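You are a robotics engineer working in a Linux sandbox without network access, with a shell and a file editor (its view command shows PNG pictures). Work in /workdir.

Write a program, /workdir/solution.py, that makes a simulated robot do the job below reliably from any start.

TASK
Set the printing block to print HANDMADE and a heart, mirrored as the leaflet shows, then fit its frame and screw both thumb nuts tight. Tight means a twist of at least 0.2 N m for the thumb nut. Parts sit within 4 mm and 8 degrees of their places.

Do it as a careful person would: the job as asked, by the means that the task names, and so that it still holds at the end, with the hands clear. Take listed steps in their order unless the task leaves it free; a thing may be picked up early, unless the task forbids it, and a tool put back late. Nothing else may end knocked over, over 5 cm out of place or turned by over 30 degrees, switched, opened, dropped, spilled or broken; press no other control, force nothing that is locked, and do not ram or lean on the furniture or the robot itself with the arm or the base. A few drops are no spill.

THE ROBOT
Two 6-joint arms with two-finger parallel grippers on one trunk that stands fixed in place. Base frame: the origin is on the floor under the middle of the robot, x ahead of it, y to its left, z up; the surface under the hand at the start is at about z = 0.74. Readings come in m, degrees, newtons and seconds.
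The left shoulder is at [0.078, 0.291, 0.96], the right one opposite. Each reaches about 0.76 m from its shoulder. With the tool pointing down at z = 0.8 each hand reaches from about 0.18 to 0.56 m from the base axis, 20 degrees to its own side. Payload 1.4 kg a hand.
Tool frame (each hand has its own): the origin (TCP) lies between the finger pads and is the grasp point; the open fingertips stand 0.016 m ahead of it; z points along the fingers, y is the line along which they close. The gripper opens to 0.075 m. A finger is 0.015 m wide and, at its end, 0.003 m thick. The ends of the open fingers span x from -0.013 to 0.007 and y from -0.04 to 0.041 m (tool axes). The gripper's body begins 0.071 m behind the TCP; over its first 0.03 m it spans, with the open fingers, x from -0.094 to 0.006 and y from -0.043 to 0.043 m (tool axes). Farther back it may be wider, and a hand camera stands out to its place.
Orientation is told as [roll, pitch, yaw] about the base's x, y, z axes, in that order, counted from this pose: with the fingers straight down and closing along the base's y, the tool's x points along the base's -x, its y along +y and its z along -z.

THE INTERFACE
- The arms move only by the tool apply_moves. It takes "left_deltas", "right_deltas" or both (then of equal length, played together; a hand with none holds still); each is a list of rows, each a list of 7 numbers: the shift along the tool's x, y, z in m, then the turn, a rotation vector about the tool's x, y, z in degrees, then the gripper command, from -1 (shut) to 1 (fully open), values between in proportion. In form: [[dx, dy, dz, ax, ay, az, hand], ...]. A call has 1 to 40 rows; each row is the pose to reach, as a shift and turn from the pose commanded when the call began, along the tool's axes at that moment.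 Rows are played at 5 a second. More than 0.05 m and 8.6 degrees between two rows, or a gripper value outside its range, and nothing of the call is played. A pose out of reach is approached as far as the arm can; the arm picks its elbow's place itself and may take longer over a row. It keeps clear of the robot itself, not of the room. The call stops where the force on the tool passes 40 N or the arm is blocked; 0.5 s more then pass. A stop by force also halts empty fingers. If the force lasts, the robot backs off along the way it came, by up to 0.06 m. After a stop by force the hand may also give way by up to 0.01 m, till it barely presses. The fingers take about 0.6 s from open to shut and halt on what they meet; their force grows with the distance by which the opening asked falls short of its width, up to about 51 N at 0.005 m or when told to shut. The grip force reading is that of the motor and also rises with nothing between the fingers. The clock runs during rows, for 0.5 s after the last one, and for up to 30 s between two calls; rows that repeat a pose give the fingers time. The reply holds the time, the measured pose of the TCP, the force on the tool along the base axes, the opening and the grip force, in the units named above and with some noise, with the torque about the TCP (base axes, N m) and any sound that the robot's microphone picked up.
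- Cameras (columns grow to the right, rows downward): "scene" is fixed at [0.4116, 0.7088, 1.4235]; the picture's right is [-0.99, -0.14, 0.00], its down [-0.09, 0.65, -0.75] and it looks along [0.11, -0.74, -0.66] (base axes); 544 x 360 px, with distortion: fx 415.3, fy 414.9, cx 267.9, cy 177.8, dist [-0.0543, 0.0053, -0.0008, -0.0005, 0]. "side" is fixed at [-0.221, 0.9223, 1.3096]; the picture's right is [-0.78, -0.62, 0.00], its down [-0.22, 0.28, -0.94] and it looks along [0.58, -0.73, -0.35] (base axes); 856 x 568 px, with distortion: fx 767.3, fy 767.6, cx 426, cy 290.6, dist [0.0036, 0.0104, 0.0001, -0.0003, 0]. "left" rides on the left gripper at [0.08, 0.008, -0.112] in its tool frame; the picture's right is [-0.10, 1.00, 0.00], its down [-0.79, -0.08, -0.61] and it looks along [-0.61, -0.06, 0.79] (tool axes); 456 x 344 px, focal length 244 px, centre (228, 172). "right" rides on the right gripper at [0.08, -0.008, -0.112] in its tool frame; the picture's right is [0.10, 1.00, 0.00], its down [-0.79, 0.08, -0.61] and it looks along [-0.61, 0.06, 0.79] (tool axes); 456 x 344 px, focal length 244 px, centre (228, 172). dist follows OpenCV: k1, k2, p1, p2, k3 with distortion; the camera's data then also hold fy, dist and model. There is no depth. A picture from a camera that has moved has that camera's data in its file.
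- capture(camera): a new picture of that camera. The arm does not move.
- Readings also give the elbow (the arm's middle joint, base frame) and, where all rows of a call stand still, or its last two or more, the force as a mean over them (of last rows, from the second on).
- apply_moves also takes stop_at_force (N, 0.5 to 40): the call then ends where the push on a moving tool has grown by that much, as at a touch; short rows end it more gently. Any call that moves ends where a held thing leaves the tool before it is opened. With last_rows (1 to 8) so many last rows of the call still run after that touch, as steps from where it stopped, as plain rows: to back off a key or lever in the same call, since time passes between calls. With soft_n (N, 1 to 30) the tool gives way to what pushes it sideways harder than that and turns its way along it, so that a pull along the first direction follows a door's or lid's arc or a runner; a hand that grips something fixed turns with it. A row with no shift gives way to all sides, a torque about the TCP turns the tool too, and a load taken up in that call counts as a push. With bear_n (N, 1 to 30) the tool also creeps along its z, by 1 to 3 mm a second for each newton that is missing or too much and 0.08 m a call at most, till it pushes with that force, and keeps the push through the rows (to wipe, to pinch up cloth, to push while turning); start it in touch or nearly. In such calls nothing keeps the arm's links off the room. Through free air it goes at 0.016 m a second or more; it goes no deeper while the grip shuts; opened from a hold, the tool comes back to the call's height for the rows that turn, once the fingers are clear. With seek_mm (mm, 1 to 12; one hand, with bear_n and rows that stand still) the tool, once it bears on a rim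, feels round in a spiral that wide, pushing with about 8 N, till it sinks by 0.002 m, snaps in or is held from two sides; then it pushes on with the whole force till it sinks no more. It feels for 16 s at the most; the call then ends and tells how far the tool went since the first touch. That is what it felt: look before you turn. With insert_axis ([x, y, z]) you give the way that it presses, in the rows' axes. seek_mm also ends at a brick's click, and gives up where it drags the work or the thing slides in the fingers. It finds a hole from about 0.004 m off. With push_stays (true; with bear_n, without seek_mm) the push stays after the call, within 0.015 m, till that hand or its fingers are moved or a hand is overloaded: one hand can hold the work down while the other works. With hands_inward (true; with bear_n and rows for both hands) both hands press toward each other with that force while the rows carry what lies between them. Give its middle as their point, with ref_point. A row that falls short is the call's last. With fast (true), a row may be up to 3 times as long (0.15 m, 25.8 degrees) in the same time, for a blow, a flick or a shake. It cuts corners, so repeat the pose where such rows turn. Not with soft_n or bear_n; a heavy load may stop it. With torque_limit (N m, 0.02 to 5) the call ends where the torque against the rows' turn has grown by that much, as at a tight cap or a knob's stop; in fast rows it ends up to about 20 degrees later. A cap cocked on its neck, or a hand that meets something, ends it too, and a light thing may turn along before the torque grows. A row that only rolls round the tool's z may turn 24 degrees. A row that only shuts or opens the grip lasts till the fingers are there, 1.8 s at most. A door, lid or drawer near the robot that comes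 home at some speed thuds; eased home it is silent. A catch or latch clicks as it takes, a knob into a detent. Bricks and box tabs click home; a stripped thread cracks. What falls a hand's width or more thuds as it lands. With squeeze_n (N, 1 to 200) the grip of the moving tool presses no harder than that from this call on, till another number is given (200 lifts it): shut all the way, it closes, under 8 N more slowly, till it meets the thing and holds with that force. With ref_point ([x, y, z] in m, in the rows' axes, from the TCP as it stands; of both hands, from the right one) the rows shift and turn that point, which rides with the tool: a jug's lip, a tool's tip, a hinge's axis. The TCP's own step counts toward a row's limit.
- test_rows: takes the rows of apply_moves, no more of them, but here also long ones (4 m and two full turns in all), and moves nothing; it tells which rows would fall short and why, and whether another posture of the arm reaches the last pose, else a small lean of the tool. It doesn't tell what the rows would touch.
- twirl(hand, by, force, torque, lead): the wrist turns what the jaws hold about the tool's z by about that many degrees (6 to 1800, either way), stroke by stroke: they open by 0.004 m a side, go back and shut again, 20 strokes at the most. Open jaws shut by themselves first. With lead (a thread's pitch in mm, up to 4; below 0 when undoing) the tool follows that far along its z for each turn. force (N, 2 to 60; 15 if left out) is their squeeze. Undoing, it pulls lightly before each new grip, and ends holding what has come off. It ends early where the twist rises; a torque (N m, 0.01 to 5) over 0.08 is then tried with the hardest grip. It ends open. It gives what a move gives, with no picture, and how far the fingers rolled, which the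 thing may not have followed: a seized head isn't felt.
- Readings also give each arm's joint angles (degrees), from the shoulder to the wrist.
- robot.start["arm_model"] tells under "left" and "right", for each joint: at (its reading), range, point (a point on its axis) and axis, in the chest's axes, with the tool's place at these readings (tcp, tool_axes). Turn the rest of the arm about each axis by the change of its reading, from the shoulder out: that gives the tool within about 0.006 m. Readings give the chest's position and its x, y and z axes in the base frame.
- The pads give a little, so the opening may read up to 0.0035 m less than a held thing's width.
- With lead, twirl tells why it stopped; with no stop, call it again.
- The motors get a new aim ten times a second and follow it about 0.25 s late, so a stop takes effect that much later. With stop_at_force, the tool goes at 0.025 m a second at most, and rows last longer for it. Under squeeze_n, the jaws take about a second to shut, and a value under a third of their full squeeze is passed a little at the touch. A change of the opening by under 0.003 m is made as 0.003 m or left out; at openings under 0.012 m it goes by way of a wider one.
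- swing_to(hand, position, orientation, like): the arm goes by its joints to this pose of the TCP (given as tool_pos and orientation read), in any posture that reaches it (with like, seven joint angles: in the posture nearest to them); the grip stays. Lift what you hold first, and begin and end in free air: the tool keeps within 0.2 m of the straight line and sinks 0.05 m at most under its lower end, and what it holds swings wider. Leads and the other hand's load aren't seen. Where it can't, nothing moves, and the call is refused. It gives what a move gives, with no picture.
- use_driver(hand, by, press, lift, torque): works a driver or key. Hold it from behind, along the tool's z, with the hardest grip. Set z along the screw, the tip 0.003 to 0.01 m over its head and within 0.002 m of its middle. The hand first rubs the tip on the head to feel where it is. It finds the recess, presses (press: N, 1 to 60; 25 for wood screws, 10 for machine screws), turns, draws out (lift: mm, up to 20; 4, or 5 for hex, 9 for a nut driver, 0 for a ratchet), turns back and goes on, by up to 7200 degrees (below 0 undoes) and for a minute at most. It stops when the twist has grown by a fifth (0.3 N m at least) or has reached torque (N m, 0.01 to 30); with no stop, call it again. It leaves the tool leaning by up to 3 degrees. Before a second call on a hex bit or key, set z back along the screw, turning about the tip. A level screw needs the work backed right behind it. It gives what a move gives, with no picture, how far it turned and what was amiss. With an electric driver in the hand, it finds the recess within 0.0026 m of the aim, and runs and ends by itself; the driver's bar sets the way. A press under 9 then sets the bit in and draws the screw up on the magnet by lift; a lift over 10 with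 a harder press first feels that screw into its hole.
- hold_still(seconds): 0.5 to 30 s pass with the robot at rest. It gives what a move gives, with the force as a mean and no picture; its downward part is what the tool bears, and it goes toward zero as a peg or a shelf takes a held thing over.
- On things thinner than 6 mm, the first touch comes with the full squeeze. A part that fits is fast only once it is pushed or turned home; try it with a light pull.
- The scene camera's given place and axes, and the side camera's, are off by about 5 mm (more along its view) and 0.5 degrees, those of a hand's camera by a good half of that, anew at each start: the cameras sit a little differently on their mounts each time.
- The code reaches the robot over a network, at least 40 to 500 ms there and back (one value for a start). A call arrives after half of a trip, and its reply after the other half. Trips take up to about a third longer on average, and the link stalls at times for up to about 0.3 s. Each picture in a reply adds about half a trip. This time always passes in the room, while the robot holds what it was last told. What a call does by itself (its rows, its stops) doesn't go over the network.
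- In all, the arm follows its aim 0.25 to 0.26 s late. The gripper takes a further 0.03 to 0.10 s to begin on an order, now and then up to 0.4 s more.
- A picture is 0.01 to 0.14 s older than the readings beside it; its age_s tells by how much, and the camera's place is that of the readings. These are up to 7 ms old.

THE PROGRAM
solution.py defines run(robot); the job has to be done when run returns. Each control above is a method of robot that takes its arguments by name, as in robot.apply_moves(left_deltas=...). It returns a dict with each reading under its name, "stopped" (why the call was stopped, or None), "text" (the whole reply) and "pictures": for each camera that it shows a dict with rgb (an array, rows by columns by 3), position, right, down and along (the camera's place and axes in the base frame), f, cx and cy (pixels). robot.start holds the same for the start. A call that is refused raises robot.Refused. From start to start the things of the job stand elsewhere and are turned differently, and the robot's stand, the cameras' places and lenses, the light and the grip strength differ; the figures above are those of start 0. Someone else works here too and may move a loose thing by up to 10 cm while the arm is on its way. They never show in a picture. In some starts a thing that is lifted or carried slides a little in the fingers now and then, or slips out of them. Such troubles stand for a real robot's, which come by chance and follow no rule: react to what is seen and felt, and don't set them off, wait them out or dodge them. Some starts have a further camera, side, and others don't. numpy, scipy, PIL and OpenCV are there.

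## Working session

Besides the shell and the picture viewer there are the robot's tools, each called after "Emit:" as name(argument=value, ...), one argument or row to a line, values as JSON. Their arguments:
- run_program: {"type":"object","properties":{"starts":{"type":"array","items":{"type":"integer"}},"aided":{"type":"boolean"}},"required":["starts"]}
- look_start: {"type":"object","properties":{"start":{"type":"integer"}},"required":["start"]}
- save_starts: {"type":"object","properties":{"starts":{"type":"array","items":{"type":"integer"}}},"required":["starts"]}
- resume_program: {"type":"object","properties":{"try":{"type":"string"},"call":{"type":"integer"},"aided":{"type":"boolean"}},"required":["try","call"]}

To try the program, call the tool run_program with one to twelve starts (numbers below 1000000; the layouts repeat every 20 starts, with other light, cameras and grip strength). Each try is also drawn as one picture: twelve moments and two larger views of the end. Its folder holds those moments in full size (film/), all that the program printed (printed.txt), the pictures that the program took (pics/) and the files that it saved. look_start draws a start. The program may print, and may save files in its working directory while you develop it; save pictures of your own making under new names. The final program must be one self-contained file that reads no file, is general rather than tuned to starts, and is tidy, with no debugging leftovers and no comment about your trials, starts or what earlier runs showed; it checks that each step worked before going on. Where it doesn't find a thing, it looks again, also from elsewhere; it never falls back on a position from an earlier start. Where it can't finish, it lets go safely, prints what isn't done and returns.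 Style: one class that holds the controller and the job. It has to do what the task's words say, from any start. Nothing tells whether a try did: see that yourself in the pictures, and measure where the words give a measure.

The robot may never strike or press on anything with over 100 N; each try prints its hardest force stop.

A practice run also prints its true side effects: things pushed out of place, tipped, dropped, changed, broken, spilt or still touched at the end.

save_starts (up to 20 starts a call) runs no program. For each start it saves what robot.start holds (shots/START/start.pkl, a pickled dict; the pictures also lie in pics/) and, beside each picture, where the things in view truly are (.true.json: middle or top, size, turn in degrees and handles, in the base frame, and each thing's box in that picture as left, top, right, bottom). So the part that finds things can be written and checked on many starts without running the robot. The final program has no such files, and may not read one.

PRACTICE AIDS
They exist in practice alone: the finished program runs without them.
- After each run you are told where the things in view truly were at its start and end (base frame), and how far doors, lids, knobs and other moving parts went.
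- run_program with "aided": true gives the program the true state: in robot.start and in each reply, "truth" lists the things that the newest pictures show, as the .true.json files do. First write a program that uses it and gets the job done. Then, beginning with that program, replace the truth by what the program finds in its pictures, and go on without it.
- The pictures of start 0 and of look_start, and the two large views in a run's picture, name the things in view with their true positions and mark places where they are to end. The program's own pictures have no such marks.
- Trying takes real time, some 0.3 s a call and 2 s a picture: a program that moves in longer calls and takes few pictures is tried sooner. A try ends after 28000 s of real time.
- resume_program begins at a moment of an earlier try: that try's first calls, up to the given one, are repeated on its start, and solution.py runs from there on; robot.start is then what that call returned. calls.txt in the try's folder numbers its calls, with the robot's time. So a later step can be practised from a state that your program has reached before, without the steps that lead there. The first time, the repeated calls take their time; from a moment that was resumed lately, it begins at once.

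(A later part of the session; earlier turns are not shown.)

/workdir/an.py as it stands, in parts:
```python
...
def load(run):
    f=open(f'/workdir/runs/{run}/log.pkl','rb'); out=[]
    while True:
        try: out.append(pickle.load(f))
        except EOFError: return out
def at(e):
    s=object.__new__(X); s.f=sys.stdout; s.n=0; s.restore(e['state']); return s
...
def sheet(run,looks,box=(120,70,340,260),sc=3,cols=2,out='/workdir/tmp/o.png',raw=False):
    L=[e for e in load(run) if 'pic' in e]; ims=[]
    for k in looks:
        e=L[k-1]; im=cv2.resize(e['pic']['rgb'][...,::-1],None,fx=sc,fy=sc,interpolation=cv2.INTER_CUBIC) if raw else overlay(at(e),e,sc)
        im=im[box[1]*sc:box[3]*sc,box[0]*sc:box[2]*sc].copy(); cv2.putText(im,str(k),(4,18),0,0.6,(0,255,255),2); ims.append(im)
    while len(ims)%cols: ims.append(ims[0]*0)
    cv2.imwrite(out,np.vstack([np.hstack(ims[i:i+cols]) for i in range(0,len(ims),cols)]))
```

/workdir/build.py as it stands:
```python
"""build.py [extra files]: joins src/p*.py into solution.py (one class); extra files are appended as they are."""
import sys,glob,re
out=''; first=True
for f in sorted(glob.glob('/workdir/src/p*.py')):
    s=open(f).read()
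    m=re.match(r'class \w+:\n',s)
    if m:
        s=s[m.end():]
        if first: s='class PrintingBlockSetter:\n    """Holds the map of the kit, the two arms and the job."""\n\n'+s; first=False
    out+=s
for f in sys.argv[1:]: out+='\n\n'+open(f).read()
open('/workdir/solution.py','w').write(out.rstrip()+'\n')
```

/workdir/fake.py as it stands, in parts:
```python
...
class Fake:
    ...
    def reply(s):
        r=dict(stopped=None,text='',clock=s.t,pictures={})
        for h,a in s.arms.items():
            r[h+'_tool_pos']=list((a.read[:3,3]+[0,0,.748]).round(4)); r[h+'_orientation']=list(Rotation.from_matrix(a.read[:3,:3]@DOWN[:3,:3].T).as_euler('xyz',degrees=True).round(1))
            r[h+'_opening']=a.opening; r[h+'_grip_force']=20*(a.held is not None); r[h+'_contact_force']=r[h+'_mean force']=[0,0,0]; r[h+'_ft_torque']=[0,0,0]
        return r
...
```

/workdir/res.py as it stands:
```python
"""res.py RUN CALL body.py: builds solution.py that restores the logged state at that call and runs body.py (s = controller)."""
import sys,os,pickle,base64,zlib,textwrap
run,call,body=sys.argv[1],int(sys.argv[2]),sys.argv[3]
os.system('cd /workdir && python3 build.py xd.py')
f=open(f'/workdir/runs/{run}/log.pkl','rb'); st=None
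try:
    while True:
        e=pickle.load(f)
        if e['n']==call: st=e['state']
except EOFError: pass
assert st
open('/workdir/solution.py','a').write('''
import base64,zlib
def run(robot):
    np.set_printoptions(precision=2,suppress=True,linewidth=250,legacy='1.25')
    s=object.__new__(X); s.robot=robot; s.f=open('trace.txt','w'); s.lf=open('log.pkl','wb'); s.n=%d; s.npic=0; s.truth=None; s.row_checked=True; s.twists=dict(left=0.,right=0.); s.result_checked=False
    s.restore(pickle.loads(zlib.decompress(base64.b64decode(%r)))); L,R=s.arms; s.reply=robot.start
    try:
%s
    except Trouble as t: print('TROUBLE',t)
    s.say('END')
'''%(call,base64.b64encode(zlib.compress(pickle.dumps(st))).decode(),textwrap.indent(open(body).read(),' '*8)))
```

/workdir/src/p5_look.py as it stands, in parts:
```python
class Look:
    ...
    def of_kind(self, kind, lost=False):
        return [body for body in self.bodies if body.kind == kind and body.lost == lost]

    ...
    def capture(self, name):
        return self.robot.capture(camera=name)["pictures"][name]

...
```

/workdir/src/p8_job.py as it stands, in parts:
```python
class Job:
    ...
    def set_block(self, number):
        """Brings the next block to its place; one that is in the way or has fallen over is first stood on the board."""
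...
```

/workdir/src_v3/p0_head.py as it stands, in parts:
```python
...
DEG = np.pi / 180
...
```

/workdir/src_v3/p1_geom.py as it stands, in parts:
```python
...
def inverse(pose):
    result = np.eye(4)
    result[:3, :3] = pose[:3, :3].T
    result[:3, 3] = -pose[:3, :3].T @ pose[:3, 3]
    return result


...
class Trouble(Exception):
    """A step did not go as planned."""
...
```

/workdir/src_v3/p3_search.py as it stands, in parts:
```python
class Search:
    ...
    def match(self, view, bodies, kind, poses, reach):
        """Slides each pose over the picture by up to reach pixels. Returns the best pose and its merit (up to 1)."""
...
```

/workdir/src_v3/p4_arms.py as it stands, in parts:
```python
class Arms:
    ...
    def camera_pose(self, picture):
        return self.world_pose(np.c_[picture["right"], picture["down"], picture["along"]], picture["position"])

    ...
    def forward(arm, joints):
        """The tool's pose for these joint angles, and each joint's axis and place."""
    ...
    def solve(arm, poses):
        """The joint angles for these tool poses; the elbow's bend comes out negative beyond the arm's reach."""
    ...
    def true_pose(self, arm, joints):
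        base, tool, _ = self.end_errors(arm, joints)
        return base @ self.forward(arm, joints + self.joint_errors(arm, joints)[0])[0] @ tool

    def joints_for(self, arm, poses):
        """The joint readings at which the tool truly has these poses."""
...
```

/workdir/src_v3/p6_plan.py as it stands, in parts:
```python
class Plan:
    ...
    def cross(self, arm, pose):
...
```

```bash
cd /workdir; cut -c1-220 runs/023_start9/trace.txt | awk '$1>=14 && $1<=50'; cut -c1-200 runs/023_start8/trace.txt
```

```text
14 look 6 r True 148 0.94 inn [-0.8  0.6  2.1  0.  -0.  -0. ] 0.7s  
14 STEP set the H in place 1 t34 wall 34
14 PLAN block H right psi 96 slant 25 tilt -0 cost 0.00 None 0.1s
15   move r 26 t42 miss [ 0.1  0.8 -0.1 -0.1 -0.1 -0.1] open 31.6 F [2. 1. 1.] Tz -0.03  
16 look 7 r True 290 0.81 inn [-8.   0.6 -0.4  0.2  0.1  0.1] 1.5s  [('block', 'E', 28, 0.52, False), ('block', 'M', 28, 0.56, False)]
17   move r 6 t46 miss [-1.2 -1.  -0.5 -0.1  0.2  0.2] open 31.6 F [3. 1. 1.] Tz -0.05  
18   move r 2 t48 miss [-1.5 -0.5 -0.6 -0.1  0.2  0.3] open 31.6 F [ 1.  1. -0.] Tz -0.06  
19   move r 2 t49 miss [-0.1 -0.7 -0.8 -0.1 -0.1  0.1] open 31.6 F [1. 1. 0.] Tz -0.02  
20   move r 2 t51 miss [ 2.5  0.3  1.3  0.  -0.6  0.3] open 17.4 F [-6. -1.  2.] Tz 0.02  
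21   move r 7 t54 miss [ 0.9 -1.1  2.3 -0.1 -0.3  0.1] open 17.4 F [-0.  1. -1.] Tz 0.02  
22   move r 10 t57 miss [10.9 -3.9  4.7 -1.  -2.8 -0.9] open 17.4 F [-6. -6. -0.] Tz -0.01  
23 look 8 r False 114 0.17 inn [0. 0. 0. 0. 0. 0.] 2.0s ('held', 20, 0.35, array([0., 0., 0., 0., 0., 0.])) [('board', None, 39, 0.14, False), ('holder', None, 0, 0.0, True), ('frame', None, 0, 0.0, True), ('block', 'H',
24 look 9 r True 122 0.68 inn [-4.9  1.8  2.1  0.7  1.7  0.6] 3.4s ('held', 20, 0.5, array([-0.2, -0.2,  0.1,  0.2,  0.4, -0.3])) [('holder', None, 0, 0.0, True), ('frame', None, 89, 0.59, False), ('block', 'H', 20, 0.5,
24 TROUBLE the holder is not seen where it should be
24 STEP find the holder t57 wall 76
25   move r 6 t66 miss [-2.8  3.2 -1.8  0.8  1.1  0.3] open 17.4 F [ 0.  0. -3.] Tz -0.03  
26   move r 7 t68 miss [-2.   2.2  3.2  0.5  0.7 -0.1] open 17.4 F [ 3.  0. 12.] Tz 0.09  
27 look 10 r True 139 0.6 inn [ 4.6 -0.1 -0.1 -0.1 -2.3 -0.7] 2.3s ('held', 19, 0.36, array([-0. ,  0. , -0.3, -0.2,  0.4, -0. ])) [('holder', None, 0, 0.0, True), ('frame', None, 53, 0.34, False), ('block', 'H', 19, 0.3
28   move r 5 t73 miss [ 0.5  2.3 13.3  1.   0.4 -0.6] open 17.4 F [-5. -7. 32.] Tz 0.05  
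29   move r 2 t75 miss [0. 0. 0. 0. 0. 0.] open 31.2 F [-4. -6.  7.] Tz 0.0 stopped in row 1 (right hand): the force on the tool passed its limit at 40 N (the readings are from after the stop); the commanded pose is now 
29 TROUBLE the right arm stopped: stopped in row 1 (right hand): the force on the tool passed its limit at 40 N (the readings are from after the stop); the commanded pose is now the measured one
29 STEP find the holder t75 wall 100
30   move r 6 t77 miss [-0.6 -2.3 -5.4 -0.2  0.4 -0.1] open 31.4 F [ 5.  3. -1.] Tz -0.01  
31   move r 27 t83 miss [-1.2 -0.   0.9 -0.4  0.5 -0.2] open 31.4 F [ 5. -1. -1.] Tz 0.05  
32   move l 25 t89 miss [ 2.4  1.  -0.6  0.  -0.3  0.1] open 75.0 F [-7.  2.  1.] Tz -0.04  
33 look 11 l True 142 0.63 inn [ 1.5 -1.9 -0.7 -0.3 -0.4 -0.6] 3.2s  [('frame', None, 88, 0.45, False), ('nut', None, 18, 0.44, False), ('block', 'heart', 0, 0.0, True), ('block', 'L', 0, 0.0, True)]
34   move l 25 t99 miss [-0.8  1.  -0.7  0.   0.1  0.4] open 75.0 F [-10.   0.  -0.] Tz 0.04  
35 look 12 l True 181 0.65 inn [-0.3 -1.1 -0.7 -0.1 -0.   0. ] 1.5s  [('frame', None, 95, 0.22, False), ('block', 'heart', 0, 0.0, True)]
36   move l 24 t107 miss [ 0.6  0.1  0.2  0.  -0.1 -0.1] open 75.0 F [ 7.  2. -1.] Tz -0.06  
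37 look 13 l True 192 0.78 inn [ 1.9 -0.7  0.4  0.  -0.1  0.2] 1.2s  [('frame', None, 29, 0.2, False)]
37 STEP set the H in place 1 t107 wall 130
37 PLAN block H left psi 0 slant 10 tilt 0 cost 0.40 [ -58. -119.    0.    0.    0.    6.] 0.4s
38   move l 24 t116 miss [ 2.8 -2.9  1.7 -0.9 -0.4  0.4] open 29.4 F [-4.  3.  3.] Tz 0.09  
39 look 14 l True 412 0.68 inn [-1.1  1.  -0.8  0.5 -0.2 -0.2] 3.4s  [('frame', None, 67, 0.12, False), ('block', 'H', 29, 0.13, True), ('nut', None, 18, 0.4, False)]
40 look 15 l True 391 0.73 inn [-0.  -0.1 -0.2  0.   0.  -0.1] 3.1s  [('frame', None, 67, 0.19, False), ('block', 'H', 0, 0.0, True), ('nut', None, 18, 0.4, False)]
40 TROUBLE the block is not seen where it should be
40 STEP set the H in place 1 t116 wall 151
41   move l 18 t128 miss [ 0.1  0.7 -1.1  0.6  0.3  0.1] open 75.0 F [-9.  3. -1.] Tz -0.07  
42 look 16 l True 164 0.65 inn [ 1.9  0.3 -0.5  0.4 -0.1  0.2] 1.5s  [('nut', None, 17, 0.24, False)]
42 TROUBLE the block can't be gripped where it lies
42 STEP set the H in place 1 t128 wall 163
42 TROUBLE the block can't be gripped where it lies
42 STEP set the H in place 1 t128 wall 163
42 TROUBLE the block can't be gripped where it lies
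42 STEP set the H in place 1 t128 wall 163
43   move l 23 t136 miss [ 0.7  1.9  1.   0.3  0.1 -0.2] open 75.0 F [5. 0. 1.] Tz 0.06  
45   move l 15 t142 miss [-0.8 -2.   1.1 -0.4  0.3 -0.2] open 75.0 F [-5.  2. -0.] Tz -0.06  
46 look 18 l True 401 0.73 inn [-0.2  0.8  0.1  0.  -0.2  0.1] 0.8s  [('nut', None, 18, 0.35, False), ('nut', None, 17, 0.13, False)]
47   move l 8 t146 miss [ 0.8  2.2 -1.6  0.5  0.1  0.2] open 75.0 F [1. 0. 0.] Tz 0.06  
48 look 19 l True 337 0.8 inn [-1.   0.3 -0.8 -0.4 -0.2 -0.1] 0.8s  [('frame', None, 59, 0.42, False)]
49   move l 6 t150 miss [-0.9  0.   1.4  0.2  0.  -0. ] open 75.0 F [-0.  1.  0.] Tz -0.06  
50 look 20 l True 197 0.71 inn [ 0.3  0.2  0.9 -0.1  0.1  0.1] 1.1s  [('frame', None, 86, 0.23, False)]
0 STEP find the kit t0 wall 0
1   move r 5 t2 miss [-1.   0.8  1.1 -0.1 -0.  -0.1] open 74.9 F [ 3. -3.  0.] Tz 0.02  
2   move l 21 t7 miss [ 0.1 -0.9  0.1 -0.6  0.1 -0.1] open 74.9 F [-5.  2. -0.] Tz -0.06  
3 look 1 l True 203 0.95 inn [-11.1  16.7  -2.6   1.4  -1.2   1.1] 1.7s  [('nut', None, 18, 0.45, False)]
4   move l 7 t11 miss [-1.2  1.1  0.6  0.3  0.3  0.3] open 74.9 F [-10.  -0.   0.] Tz 0.05  
5 look 2 l True 261 0.9 inn [ 1.3  0.1 -1.   0.1 -0.1  0. ] 0.8s  
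6   move l 6 t14 miss [-0.   0.9 -0.5  0.3  0.   0. ] open 74.9 F [ 4. -0. -1.] Tz 0.02  
7 look 3 l True 177 0.92 inn [ 0.4 -1.8 -0.1 -0.4  0.  -0.2] 1.2s  
8   move l 17 t19 miss [-0.5 -2.2  0.6 -0.2 -0.4 -0. ] open 74.9 F [ 3.  0. -1.] Tz 0.02  
9   move r 25 t25 miss [-2.1  0.5 -0.6  0.5  1.   0. ] open 74.9 F [-8. -6. -2.] Tz 0.06  
10 look 4 r True 343 0.9 inn [-15.6  25.1   0.7   2.8  -3.7   1.1] 1.7s  [('nut', None, 17, 0.47, False), ('nut', None, 18, 0.5, False)]
10 TROUBLE a pose is out of reach
10 END [('b', None, 44.4, 0.2, 0.0, -0.0, 0.0, -0.0), ('h', None, 0.0, 0.0, 0.0, 0.0, 0.0, 0.0), ('f', None, 134.7, -0.5, 12.0, -0.0, 0.0, -0.1), ('c', None, 135.2, 4.4, -0.0, -0.0, 0.0, -0.3), ('b', 
```

View /workdir/runs/023_start9/film.png

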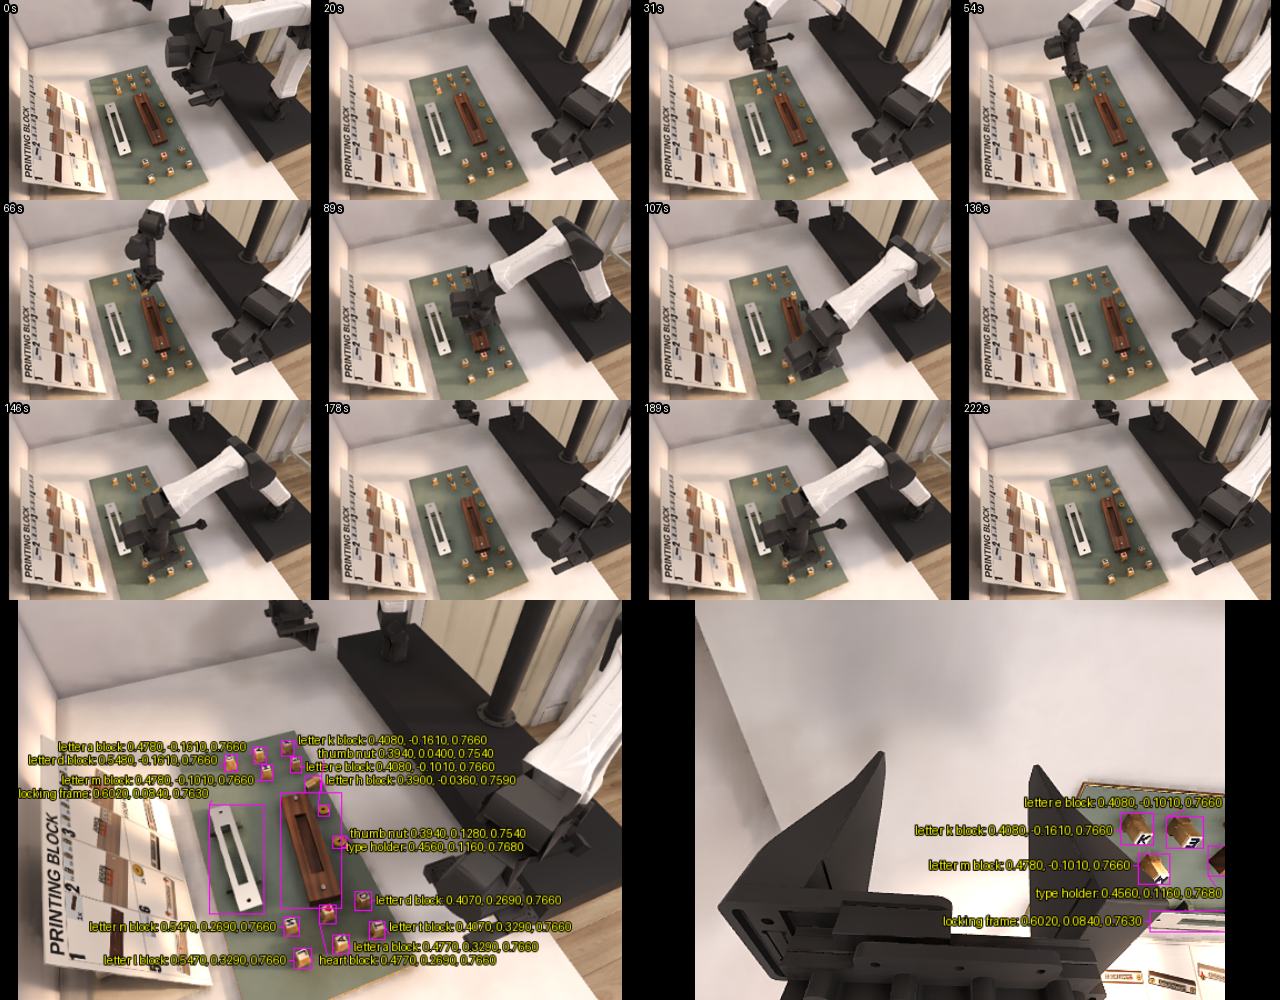

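```bash
cd /workdir && python3 -c "
exec(open('an.py').read())
sheet('023_start9',[7,8,9,10],box=(0,0,456,344),sc=2,cols=2)
L=[e for e in load('023_start9') if 'pic' in e]
for k in (6,7,8,9,10,11):
    e=L[k-1]; s=at(e); print(k,[(t['name'][:10],np.round(t['centre'],4).tolist(),t['tilt'],t['yaw']) for t in e['truth'] if 'holder' in t['name'] or ' h ' in t['name']], s.arms[1].hand.pose[:3,3]*1e3,(s.arms[1].joints/DEG).round(1), (s.arms[1].aim/DEG).round(1))
print((s.arms[1].limits/DEG).round())
"; sed -n 21,24p runs/023_start9/calls.txt | cut -c1-600
```

```text
6 [('type holde', [0.467, 0.084, 0.768], 0, -90.0), ('letter h b', [0.548, -0.101, 0.766], 0, -84.0)] [ 540.5 -136.4   91.6] [  20.2   52.6   47.  -114.9   -7.3  -19.8] [  20.2   52.    48.1 -115.8   -7.3  -19.6]
7 [('type holde', [0.467, 0.084, 0.768], 0, -90.0), ('letter h b', [0.548, -0.101, 0.766], 0, -84.0)] [ 544.  -103.1   66.7] [ 19.3  70.8  17.4 -91.   23.9  74.7] [ 19.2  70.8  17.3 -90.8  24.   74.9]
8 [('type holde', [0.456, 0.115, 0.768], 0, -96.0), ('letter h b', [0.447, -0.002, 0.805], 10, -91.0)] [479.2  13.9  99. ] [  37.    46.2   58.7 -127.    10.9   52.4] [  37.2   46.5   58.8 -125.8   13.4   52. ]
9 [('type holde', [0.456, 0.115, 0.768], 0, -96.0), ('letter h b', [0.471, 0.02, 0.833], 12, -91.0)] [474.4  15.7 101.1] [  37.    46.2   58.7 -127.    10.9   52.4] [  37.2   46.5   58.8 -125.8   13.4   52. ]
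10 [('type holde', [0.456, 0.115, 0.767], 0, -96.0), ('letter h b', [0.416, 0.002, 0.789], 2, -90.0)] [419.2   1.3  55.8] [  37.1   44.6   70.4 -128.7   19.2   49.7] [  37.    44.8   70.8 -129.4   18.4   50.2]
11 [('type holde', [0.456, 0.116, 0.768], 0, -96.0), ('letter h b', [0.418, 0.004, 0.79], 0, -92.0)] [ 278.7 -399.9  161. ] [ -18.     4.9  104.1 -104.2   -1.5   17.4] [ -18.2    5.   104.2 -104.7   -1.    17.9]
[[-148.  173.]
 [ -88.  118.]
 [  12.  161.]
 [-254.  -78.]
 [ -88.   88.]
 [-118.  118.]]
21 53.7 s apply_moves
22 56.7 s apply_moves
23 57.3 s capture
24 60.0 s capture
```

View /workdir/tmp/o.png

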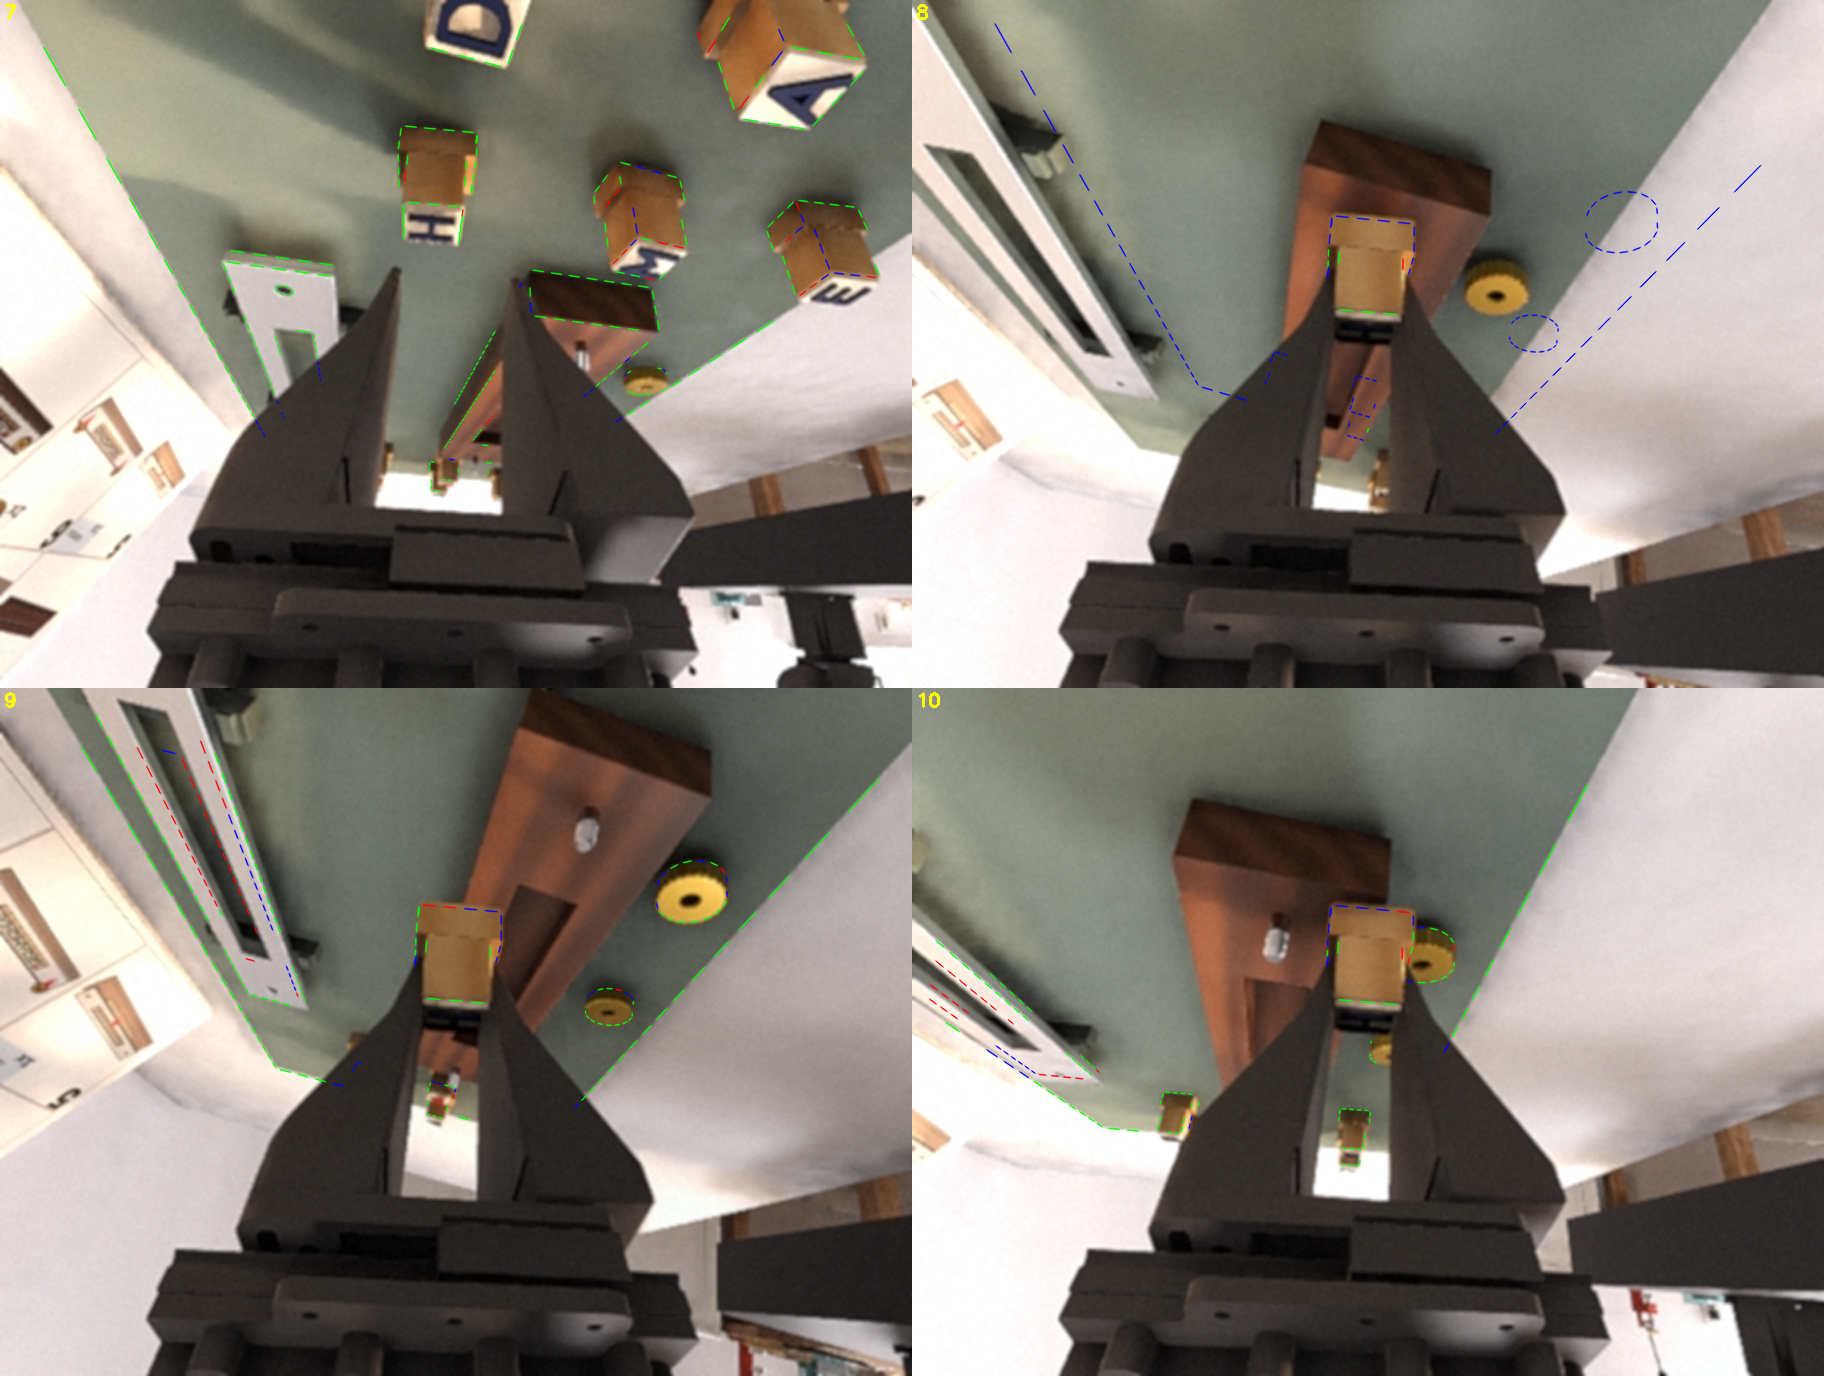

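```bash
cd /workdir && python3 -c "
exec(open('an.py').read())
L=[e for e in load('023_start9') if 'pic' in e]
for k in (7,8,9,10):
    e=L[k-1]; s=at(e); a=s.arms[1]; P=s.camera_pose(e['pic']); T=P@inverse(a.mount); print(k,e['pic'].get('age_s'),T[:3,3]*1e3,s.solve(a,T)/DEG, s.forward(a,a.joints)[0][:3,3]*1e3, a.joints/DEG)
"; ls runs/023_start9 runs/023_start9/film; head -30 runs/023_start9/calls.txt; head -20 runs/023_start9/printed.txt | cut -c1-300
```

```text
7 0.097 [ 544.3 -103.1   65.8] [ 19.   70.6  17.1 -90.7  24.   75. ] [ 543.2 -100.8   63.7] [ 19.3  70.8  17.4 -91.   23.9  74.7]
8 0.103 [468.7   9.9  94.2] [  37.1   45.7   59.1 -125.4   11.8   51.9] [477.7  11.3  93.6] [  37.    46.2   58.7 -127.    10.9   52.4]
9 0.1 [470.3  14.1  96.9] [  37.2   45.7   58.7 -125.8   12.4   51.9] [477.7  11.3  93.6] [  37.    46.2   58.7 -127.    10.9   52.4]
10 0.119 [417.   -4.2  53.3] [  36.8   44.2   70.6 -128.7   19.3   49.9] [416.   -2.4  51.2] [  37.1   44.6   70.4 -128.7   19.2   49.7]
runs/023_start9:
calls.txt
film
film.png
log.pkl
pics
printed.txt
solution.py
trace.txt

runs/023_start9/film:
00_0s.png
01_20s.png
02_31s.png
03_54s.png
04_66s.png
05_89s.png
06_107s.png
07_136s.png
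08_146s.png
09_178s.png
10_189s.png
11_222s.png
1 2.5 s apply_moves
2 5.3 s apply_moves
3 5.8 s capture
4 10.2 s apply_moves
5 10.6 s capture
6 13.7 s apply_moves
7 14.1 s capture
8 20.0 s apply_moves
9 25.8 s apply_moves
10 26.2 s capture
11 30.6 s apply_moves
12 31.1 s capture
13 34.3 s apply_moves
14 34.9 s capture
15 42.1 s apply_moves
16 42.6 s capture
17 46.4 s apply_moves
18 47.8 s apply_moves
19 49.2 s apply_moves
20 51.3 s apply_moves
21 53.7 s apply_moves
22 56.7 s apply_moves
23 57.3 s capture
24 60.0 s capture
25 65.8 s apply_moves
26 68.5 s apply_moves
27 69.0 s capture
28 73.4 s apply_moves
29 74.7 s apply_moves
30 76.9 s apply_moves
An attempt to set the H in place 1 failed: the holder is not seen where it should be.
An attempt to find the holder failed: the right arm stopped: stopped in row 1 (right hand): the force on the tool passed its limit at 40 N (the readings are from after the stop); the commanded pose is now the measured one.
An attempt to set the H in place 1 failed: the block is not seen where it should be.
An attempt to set the H in place 1 failed: the block can't be gripped where it lies.
An attempt to set the H in place 1 failed: the block can't be gripped where it lies.
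An attempt to set the H in place 1 failed: the block can't be gripped where it lies.
An attempt to set the H in place 1 failed: the block can't be gripped where it lies.
An attempt to set the H in place 1 failed: the block can't be gripped where it lies.
An attempt to set the H in place 1 failed: the block can't be gripped where it lies.
An attempt to set the H in place 1 failed: the block can't be gripped where it lies.
An attempt to set the H in place 1 failed: the block can't be gripped where it lies.
An attempt to set the H in place 1 failed: the block can't be gripped where it lies.
An attempt to set the H in place 1 failed: the block can't be gripped where it lies.
Not done: set the H in place 1; set the A in place 2; set the N in place 3; set the D in place 4; set the M in place 5; set the A in place 6; set the D in place 7; set the E in place 8; set the heart in place 9; check the row; fit the frame; set the left nut on its stud; set the right nut on its stu
calls 73 pics 30 cpu 50
```

```bash
cd /workdir && cat > t15.py <<'E'
import re,sys,glob,numpy as np
np.set_printoptions(precision=1,suppress=True,linewidth=200)
for f in sorted(glob.glob('runs/02[2-9]_*/trace.txt')):
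    if len(sys.argv)>1 and not any(a in f for a in sys.argv[1:]): continue
    L=open(f).read().split('\n'); out={'l':[],'r':[]}
    for i,l in enumerate(L):
        m=re.match(r'(\d+)\s+move (\w) (\d+) t(\d+) miss \[([^\]]*)\]',l)
        if m and int(m[3])>=8 and i+1<len(L) and 'look' in L[i+1]:
            v=np.array(m[5].split(),float); inn=re.search(r'inn \[([^\]]*)\]',L[i+1]); 
            out[m[2]].append((np.linalg.norm(v[:3]),int(m[1]),int(m[3]),np.linalg.norm(np.array(inn[1].split(),float)[:3])))
    for a in 'lr':
        o=np.array(out[a])
        if len(o): print(f[5:16],a,len(o),np.percentile(o[:,0],[50,90]),[(int(x[1]),int(x[2]),round(x[0],1),round(x[3],1)) for x in sorted(out[a])[::-1][:4]])
E
python3 t15.py
```

```text
022_start2/ l 38 [1.3 2.5] [(134, 28, np.float64(3.3), np.float64(0.3)), (441, 26, np.float64(2.8), np.float64(0.2)), (33, 25, np.float64(2.6), np.float64(2.0)), (81, 13, np.float64(2.5), np.float64(1.3))]
022_start2/ r 25 [1.5 3.3] [(15, 26, np.float64(5.9), np.float64(2.4)), (115, 24, np.float64(4.0), np.float64(1.6)), (9, 23, np.float64(3.3), np.float64(16.4)), (350, 9, np.float64(3.3), np.float64(0.6))]
022_start4/ l 18 [1.2 2.7] [(30, 24, np.float64(4.3), np.float64(1.2)), (151, 10, np.float64(3.6), np.float64(0.5)), (208, 26, np.float64(2.3), np.float64(0.4)), (126, 31, np.float64(1.9), np.float64(2.2))]
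022_start4/ r 16 [2.4 4.2] [(111, 17, np.float64(10.7), np.float64(0.5)), (83, 14, np.float64(5.1), np.float64(0.8)), (99, 18, np.float64(3.4), np.float64(0.4)), (92, 15, np.float64(3.3), np.float64(0.2))]
023_start4/ l 20 [1.6 2. ] [(176, 34, np.float64(3.6), np.float64(1.3)), (194, 11, np.float64(2.1), np.float64(1.1)), (154, 28, np.float64(2.0), np.float64(0.7)), (277, 10, np.float64(2.0), np.float64(2.6))]
023_start4/ r 15 [1.8 3.2] [(90, 14, np.float64(4.1), np.float64(0.9)), (136, 17, np.float64(3.8), np.float64(1.7)), (299, 9, np.float64(2.4), np.float64(1.6)), (23, 10, np.float64(2.3), np.float64(1.3))]
023_start5/ l 18 [1.5 2.2] [(137, 28, np.float64(3.2), np.float64(0.8)), (58, 15, np.float64(2.2), np.float64(1.2)), (66, 14, np.float64(2.2), np.float64(0.3)), (221, 10, np.float64(2.1), np.float64(0.4))]
023_start5/ r 14 [2.2 3.3] [(9, 22, np.float64(5.2), np.float64(4.8)), (239, 22, np.float64(3.5), np.float64(0.5)), (285, 10, np.float64(2.9), np.float64(1.4)), (23, 11, np.float64(2.6), np.float64(0.7))]
023_start6/ l 21 [1.5 2.3] [(200, 25, np.float64(4.1), np.float64(0.9)), (2, 8, np.float64(2.4), np.float64(6.0)), (144, 28, np.float64(2.3), np.float64(1.0)), (256, 16, np.float64(2.0), np.float64(0.8))]
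023_start6/ r 17 [2.2 3.7] [(15, 26, np.float64(6.7), np.float64(3.2)), (23, 10, np.float64(4.1), np.float64(2.3)), (114, 19, np.float64(3.5), np.float64(1.1)), (130, 26, np.float64(3.3), np.float64(1.8))]
023_start7/ l 26 [1.2 3.3] [(197, 9, np.float64(5.7), np.float64(1.3)), (123, 14, np.float64(3.9), np.float64(0.3)), (159, 16, np.float64(3.4), np.float64(1.3)), (204, 10, np.float64(3.1), np.float64(1.5))]
023_start7/ r 10 [1.7 2.4] [(9, 24, np.float64(2.7), np.float64(10.2)), (23, 26, np.float64(2.3), np.float64(2.4)), (103, 25, np.float64(2.2), np.float64(2.3)), (246, 23, np.float64(2.2), np.float64(0.5))]
023_start8/ l 1 [0.9 0.9] [(2, 21, np.float64(0.9), np.float64(20.2))]
023_start8/ r 1 [2.2 2.2] [(9, 25, np.float64(2.2), np.float64(29.6))]
023_start9/ l 11 [1.5 2.8] [(38, 24, np.float64(4.4), np.float64(1.7)), (47, 8, np.float64(2.8), np.float64(1.3)), (32, 25, np.float64(2.7), np.float64(2.5)), (60, 15, np.float64(2.6), np.float64(0.5))]
023_start9/ r 8 [2.8 6.5] [(22, 10, np.float64(12.5), np.float64(0.0)), (52, 24, np.float64(3.9), np.float64(2.1)), (11, 8, np.float64(3.5), np.float64(3.3)), (9, 24, np.float64(3.2), np.float64(7.0))]
```

```bash
cd /workdir && cat > t16.py <<'E'
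exec(open('an.py').read())
L=[e for e in load('023_start9') if 'pic' in e]
s=at(L[7]); s0=at(L[6]); a=s.arms[1]; a0=s0.arms[1]
H=s0.of_kind('block'); h=[b for b in H if b.letter=='H'][0]
goal=a.aim.copy(); a0.held=h; h.pose=a.held.pose; h.parent=a0.hand; a0.grip=0; a0.opening=0.0174
a0.aim=a0.joints_for if False else a0.aim
start=s0.joints_for(a0,s0.true_pose(a0,a0.aim)); a0.aim=start
s0.play=lambda arm,path,**k:[print((np.array(j)/DEG).round(1),(s0.true_pose(arm,j)@h.pose)[:3,3]*1e3) for j in path]
s0.cross(a0,s0.true_pose(a0,goal))
E
python3 t16.py
```

```text
[ 19.8  69.9  18.8 -92.1  23.6  74.1] [ 543.3 -101.5   34.7]
[ 21.5  67.7  22.7 -95.4  22.6  72. ] [540.5 -88.8  37.3]
[  23.9   64.4   28.3 -100.1   21.2   68.9] [534.8 -70.7  41. ]
[  26.8   60.5   34.9 -105.7   19.5   65.2] [525.8 -50.1  45.5]
[  29.8   56.5   41.8 -111.5   17.8   61.4] [513.9 -29.6  50.1]
[  32.6   52.7   48.3 -116.9   16.1   57.9] [500.4 -11.4  54.6]
[  35.    49.5   53.7 -121.5   14.7   54.9] [487.6   2.9  58.3]
[  36.6   47.3   57.5 -124.6   13.8   52.8] [478.   12.1  60.8]
[  37.2   46.5   58.9 -125.8   13.4   52. ] [474.3  15.4  61.8]
```

```bash
cd /workdir && cat > b4.py <<'E'
import pickle
class Stop(Exception): pass
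def show(tag):
    r=robot.capture(camera='right'); T=r['truth']
    print(tag,r['clock'],r['right_tool_pos'],r['right_joint angles'],r['pictures']['right'].get('age_s'),[(t['centre'],t['tilt']) for t in T if 'holder' in t['name'] or ' h ' in t['name']])
look=s.look
def look2(arm,search=False):
    if arm.held:
        print('end',s.reply['clock'],s.reply['right_tool_pos'],s.reply['right_joint angles'])
        for k in range(6): show(k)
        raise Trouble('x')
    return look(arm,search)
s.look=look2
s.set_block(0)
E
python3 res.py 023_start9 14 b4.py
```

```text
(no output)
```

Emit:
resume_program(
  try="023_start9",
  call=14,
  aided=true,
)

```text
start 9: the program crashed; ended at 35 s after 0 calls; force stops 0; side effects: none; picture: runs/024_start9/film.png
truly, at the start (base frame, m): type holder middle [0.467, 0.084, 0.768], turned -90.0 degrees; letter h block middle [0.548, -0.101, 0.766], turned -84.0 degrees; letter a block middle [0.477, 0.329, 0.766], turned -88.0 degrees; letter n block middle [0.547, 0.269, 0.766], turned -93.0 degrees; letter d block middle [0.407, 0.269, 0.766], turned -86.0 degrees; letter m block middle [0.478, -0.101, 0.766], turned -94.0 degrees; letter a block middle [0.478, -0.161, 0.766], turned -87.0 degrees; letter d block middle [0.548, -0.161, 0.766], turned 87.0 degrees; letter e block middle [0.408, -0.101, 0.766], turned 93.0 degrees; heart block middle [0.477, 0.269, 0.766], turned 90.0 degrees; locking frame middle [0.602, 0.084, 0.763], turned -90.0 degrees; thumb nut middle [0.394, 0.128, 0.754], turned -90.0 degrees; thumb nut middle [0.394, 0.04, 0.754], turned -90.0 degrees; letter t block middle [0.407, 0.329, 0.766], turned -96.0 degrees; letter l block middle [0.547, 0.329, 0.766],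 turned -85.0 degrees; printing project board middle [0.512, 0.084, 0.751], turned -90.0 degrees
truly, at the end (base frame, m): type holder middle [0.467, 0.084, 0.768], turned -90.0 degrees; letter h block middle [0.548, -0.101, 0.766], turned -84.0 degrees; letter a block middle [0.477, 0.329, 0.766], turned -88.0 degrees; letter n block middle [0.547, 0.269, 0.766], turned -93.0 degrees; letter d block middle [0.407, 0.269, 0.766], turned -86.0 degrees; letter m block middle [0.478, -0.101, 0.766], turned -94.0 degrees; letter a block middle [0.478, -0.161, 0.766], turned -87.0 degrees; letter d block middle [0.548, -0.161, 0.766], turned 87.0 degrees; letter e block middle [0.408, -0.101, 0.766], turned 93.0 degrees; heart block middle [0.477, 0.269, 0.766], turned 90.0 degrees; locking frame middle [0.602, 0.084, 0.763], turned -90.0 degrees; thumb nut middle [0.394, 0.128, 0.754], turned -90.0 degrees; thumb nut middle [0.394, 0.04, 0.754], turned -90.0 degrees; letter k block middle [0.408, -0.161, 0.766], turned -90.0 degrees; letter t block middle [0.407, 0.329, 0.766], turned -96.0 degrees; printing project board middle [0.512, 0.084, 0.751], turned -90.0 degrees
p6beOJ5QjMT6rMrRFD/+dQT9WUXcb+y5C8f1rfZWPdZ1SE9lIp1Qj6un68DUF25jPOtPM5D5b7ofHKWIt5W4XjWnEJ+hr+8w2gQkgmC0g9fMRcSALrtWzViqLThSWZfwbV3ACTeTLdEmB0DXk/Vw11jRWHg6ckj93btBYY193r3v1oBB3vkjVnOmMCXVAtqSqcFgMULwV7/k8cAI54PrU9Gc5OwfjRPyHRAfbaYNeo/9+9BfdmSvySs46uxvqXCuo/Aeigc64THO1H9pMV1RQ7nW67tKA/5C6LzaSWKeEufjuKpjv10fU53aW72Mchi2TOYzawOW5iDOwWOaEOQ7qAbZS8NX95xk27PsgaxhrJiXlUyQHmNX3Q0nRqkkVgb8IraDWqwqgQc5L4DvUwaGroTT8GX9WgOtvcGmg8FvEJzEzc8T6jCffaXetR//taTNahfuYB1fLIl0rf5WPe1Yj20BeuEIlw/K3BdOUqgfGuP89BBfD73pSHeKuF4EtjPSbnVb15ozIEI4alos4JQeMJ5fF9ZpxOc2vDq2r2j1wDHaf0rSc7uIJh17lD75cXzcp86rz45E9LmnCvucMkFz+91tJToZkJrPO+LwXOwa7VoPiSD5yaP8DxB2wj12Uv+juG+TBX3K75YxwtgfduPdV8Q1kPfNyCdcALXTxFcVwZxvhXgRnlIAp/PVSyItzUrUDwlsZ8/xDfNPSmeAWqMGzUrCT04xy9a73ohAIg/7fo+K6cJXpRPS8Xb3AUu6220Rd0yocBRnbja509gEwvHsyvS+dAQzzUFvdG8jw3PwUTwfOhqKJqbWON5wpK/t3D/qYH7Mhncr3w8iXT8kr51I5Du88R6iG450gml/qh+9vWhumKI863WPMpDVvh8umPeOuF4bmFCfnqklAkV8MwDabvj5yjBF0GPSq674Gd1eGyU/s3a6o2g1/36Dt+Cm8AMFoq319nA+PW6T+LJIfCxG5rfCtejueZoOJr3rcBzMEl9NB/ap4PmJkv+dn5EffYz3H/a4L7sAe5XVmEdr4L1LQXrviU9xGGEdEI1rp/vzFBduaOB8q0OzkNl+Hwu50S8PbgVxXPBFvkpUyRlYPM8Eaz108xiS9eFmf29BVaR+8CK0ObZbXY3waWVh/yoYTQYmJX0WituC1auR3Pqu3h+u2CB5ppMrGjeF43nYCfxfGjJ3014njAWj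vrsiWHUfzLivuwW7lcO+SEdfywH6Vs5rPu6sR7iwjqBkxHVz6kjqK5M4Xz7xgDlIVp8PoUqEW/5T6F4dt9Cfip9ZlNsK3kImuPb3qu8UgPTbhtqHwYGwQaer+kXZHThUXrtI1+Eg4AsnscfX5pT4/ltJp5rptOied81PAdb8pcHz00GXNE8IRr32XtpUf9pqIj6si7cr9TkIx3/1g7pW2as+56OIj30DesEflw/V71EdWUe51uL1SgPFePzqf8e8Xb3MIrnrgfIz0Tna6u/+j4EVonOkg27XeGe0+JDZxTPgG4RhUNb6EyBM/7ewQfP4z+moDn1cTy/JeG55jc871vyF5qj+ZC/PZqbaOB5wgbcZ2evRf2nLu7LuHG/Mo11fAjWtxpY99FjPUQbinQC1RtUP9lwXTmI8y0J56F5fD4FMW+ncDzHsJ8F6rv3CGiMgP8zlRw+zdnLWuyk2b9cMn8/305ZAzK/EjEZMu/gCx2Pr4aOU7vHQsZvfSsh45ow/3ZAx8GmQseHrkDHTRZCxxO2zIf0s3ug/U+RFEi/rGo/pL9yGNqOj9OHtG9roe2+GdD20CRoO6EQWn++2gSpV+yg5e1OaDlUB82fWYqQdMsdAonPvGyIP1UEbU48EX9n5xPWZL+Ac96+VZKQeaQE6PxK0HfIvMMs6Hj8POg49VK08dv+cMh43+p/kHGwe2qQ8SG3uZBxk6nQ8YRYaD+bYzWk/xn0ANIvc4L2V55B2/H5CyDt2x4ZSLuv+hikPRQIbSc8gtafIgKQeqUBWt5+gZZDXND8aW0MSbcRLJD47A+F+DPnyoGi2aWvwItSsnZin4SGrpu4kLJ1uV/zNfvXx8/Y/Yt/a29Yu7/AxeWVfWaA7mMGboYDHzZw/4pPPLBf/oVCbKb8NcjU5AG8Rs6oCnRibrtmX+M2MUSQ+639Nb+LxxluvrJPDO0SWarFcCCX2UZCOO7A/uzneY+c7l6FGHkcr5E3Dr1XPuR/zT6lUvFD9b839ktyxR+cmv/KnudV7u4XQCPFpp+bM2nFwf3c58+eOJ4GNfIc0MgsfiYgcRWv4dA2x340Gn0pCVwcbPgdoJHwVSJZd1F498hcm0DkipH9VFsxkvUUSHgLt00pTdUDAHXxPMM=')))); L,R=s.arms; s.reply=robot.start
              ^^^^^^
UnboundLocalError: cannot access local variable 'pickle' where it is not associated with a value
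```

```bash
cd /workdir && sed -i '/^import pickle/d' b4.py && python3 - <<'E'
s=open('/workdir/res.py').read()
s=s.replace("import base64,zlib\ndef run(robot):","import base64,zlib\nSTATE=%r\ndef run(robot):").replace("base64.b64decode(%r)","base64.b64decode(STATE)").replace("%(call,base64.b64encode(zlib.compress(pickle.dumps(st))).decode(),","%(base64.b64encode(zlib.compress(pickle.dumps(st))).decode(),call,")
open('/workdir/res.py','w').write(s)
E
python3 res.py 023_start9 14 b4.py && tail -25 solution.py | cut -c1-150
```

```text
        s.say('END',[(b.kind[0],b.letter,*(step_to(np.eye(4),inverse(s.holder.pose)@s.place_of(b))*SC).round(1)) for b in s.bodies])

import base64,zlib
STATE='eJzkvHlYzlv3P16aiaKIJKkkIREK3fudpCJNpJLQPGnSXIo0KZLmOYo0R7Ome98VUho0TyqlkogmmkTf2DvP+Tyf8zznfH/X+V3X77p+/eHo7fVee697vfZar7XufR032tCay1S/fs6HCLq
def run(robot):
    np.set_printoptions(precision=2,suppress=True,linewidth=250,legacy='1.25')
    s=object.__new__(X); s.robot=robot; s.f=open('trace.txt','w'); s.lf=open('log.pkl','wb'); s.n=14; s.npic=0; s.truth=None; s.row_checked=True; s.tw
    s.restore(pickle.loads(zlib.decompress(base64.b64decode(STATE)))); L,R=s.arms; s.reply=robot.start
    try:
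        class Stop(Exception): pass
        def show(tag):
            r=robot.capture(camera='right'); T=r['truth']
            print(tag,r['clock'],r['right_tool_pos'],r['right_joint angles'],r['pictures']['right'].get('age_s'),[(t['centre'],t['tilt']) for t in T i
        look=s.look
        def look2(arm,search=False):
            if arm.held:
                print('end',s.reply['clock'],s.reply['right_tool_pos'],s.reply['right_joint angles'])
                for k in range(6): show(k)
                raise Trouble('x')
            return look(arm,search)
        s.look=look2
        s.set_block(0)

    except Trouble as t: print('TROUBLE',t)
    s.say('END')
```

Emit:
resume_program(
  try="023_start9",
  call=14,
  aided=true,
)

```text
start 9: the program crashed; ended at 54 s after 7 calls; force stops 0; side effects: type h is still touched; picture: runs/025_start9/film.png
truly, at the start (base frame, m): type holder middle [0.467, 0.084, 0.768], turned -90.0 degrees; letter h block middle [0.548, -0.101, 0.766], turned -84.0 degrees; letter a block middle [0.477, 0.329, 0.766], turned -88.0 degrees; letter n block middle [0.547, 0.269, 0.766], turned -93.0 degrees; letter d block middle [0.407, 0.269, 0.766], turned -86.0 degrees; letter m block middle [0.478, -0.101, 0.766], turned -94.0 degrees; letter a block middle [0.478, -0.161, 0.766], turned -87.0 degrees; letter d block middle [0.548, -0.161, 0.766], turned 87.0 degrees; letter e block middle [0.408, -0.101, 0.766], turned 93.0 degrees; heart block middle [0.477, 0.269, 0.766], turned 90.0 degrees; locking frame middle [0.602, 0.084, 0.763], turned -90.0 degrees; thumb nut middle [0.394, 0.128, 0.754], turned -90.0 degrees; thumb nut middle [0.394, 0.04, 0.754], turned -90.0 degrees; letter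 t block middle [0.407, 0.329, 0.766], turned -96.0 degrees; letter l block middle [0.547, 0.329, 0.766], turned -85.0 degrees; printing project board middle [0.512, 0.084, 0.751], turned -90.0 degrees
truly, at the end (base frame, m): type holder middle [0.456, 0.123, 0.768], turned -97.0 degrees; letter h block middle [0.467, 0.018, 0.824], turned -90.0 degrees; letter a block middle [0.477, 0.329, 0.766], turned -88.0 degrees; letter n block middle [0.547, 0.269, 0.766], turned -93.0 degrees; letter d block middle [0.407, 0.269, 0.766], turned -86.0 degrees; letter m block middle [0.477, -0.101, 0.766], turned -94.0 degrees; letter a block middle [0.478, -0.161, 0.766], turned -87.0 degrees; letter d block middle [0.548, -0.161, 0.766], turned 87.0 degrees; letter e block middle [0.407, -0.101, 0.766], turned 93.0 degrees; heart block middle [0.477, 0.269, 0.766], turned 90.0 degrees; locking frame middle [0.602, 0.084, 0.763], turned -90.0 degrees; thumb nut middle [0.394, 0.128, 0.754], turned -90.0 degrees; thumb nut middle [0.394, 0.04, 0.754], turned -90.0 degrees; printing project board middle [0.512, 0.084, 0.751], turned -90.0 degrees; letter k block middle [0.408, -0.161, 0.766], turned -90.0 degrees; letter t block middle [0.407, 0.329, 0.766], turned -96.0 degrees
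end 52.9 [0.4638, 0.0112, 0.834] [37.4, 46.2, 0.0, 73.7, 40.3, 77.6, -52.1]
Traceback (most recent call last):
  File "solution.py", line 1786, in run
    s.set_block(0)
    ~~~~~~~~~~~^^^
  File "solution.py", line 1393, in set_block
    self.insert(arm, number)
    ~~~~~~~~~~~^^^^^^^^^^^^^
  File "solution.py", line 1407, in insert
    self.approach(arm, lambda: tool(2, beside, 38, 10), block)
    ~~~~~~~~~~~~~^^^^^^^^^^^^^^^^^^^^^^^^^^^^^^^^^^^^^^^^^^^^^
  File "solution.py", line 1358, in approach
    self.sight(arm, body, self.holder)
    ~~~~~~~~~~^^^^^^^^^^^^^^^^^^^^^^^^
  File "solution.py", line 1734, in sight
    try: super().sight(arm,body,*more,search=search)
         ~~~~~~~~~~~~~^^^^^^^^^^^^^^^^^^^^^^^^^^^^^^
  File "solution.py", line 1248, in sight
    view = self.look(arm, search)
  File "solution.py", line 1782, in look2
    for k in range(6): show(k)
                       ~~~~^^^
  File "solution.py", line 1777, in show
    print(tag,r['clock'],r['right_tool_pos'],r['right_joint angles'],r['pictures']['right'].get('age_s'),[(t['centre'],t['tilt']) for t in T if 'holder' in t['name'] or ' h ' in t['name']])
              ~^^^^^^^^^
KeyError: 'clock'
```

```bash
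cd /workdir && cat > b4.py <<'E'
def show(tag):
    r=robot.capture(camera='right'); T=r['truth']; a=R
    P=s.camera_pose(r['pictures']['right'])@inverse(a.mount)
    print(tag,P[:3,3]*1e3,s.solve(a,P)/DEG,r['pictures']['right'].get('age_s'),[(t['centre'],t['tilt']) for t in T if 'holder' in t['name'] or ' h ' in t['name']])
look=s.look
def look2(arm,search=False):
    if arm.held:
        print('end',s.reply['text'][:900],R.joints/DEG,R.aim/DEG)
        for k in range(6): show(k)
        raise Trouble('x')
    return look(arm,search)
s.look=look2
s.set_block(0)
E
python3 res.py 023_start9 14 b4.py
```

```text
(no output)
```

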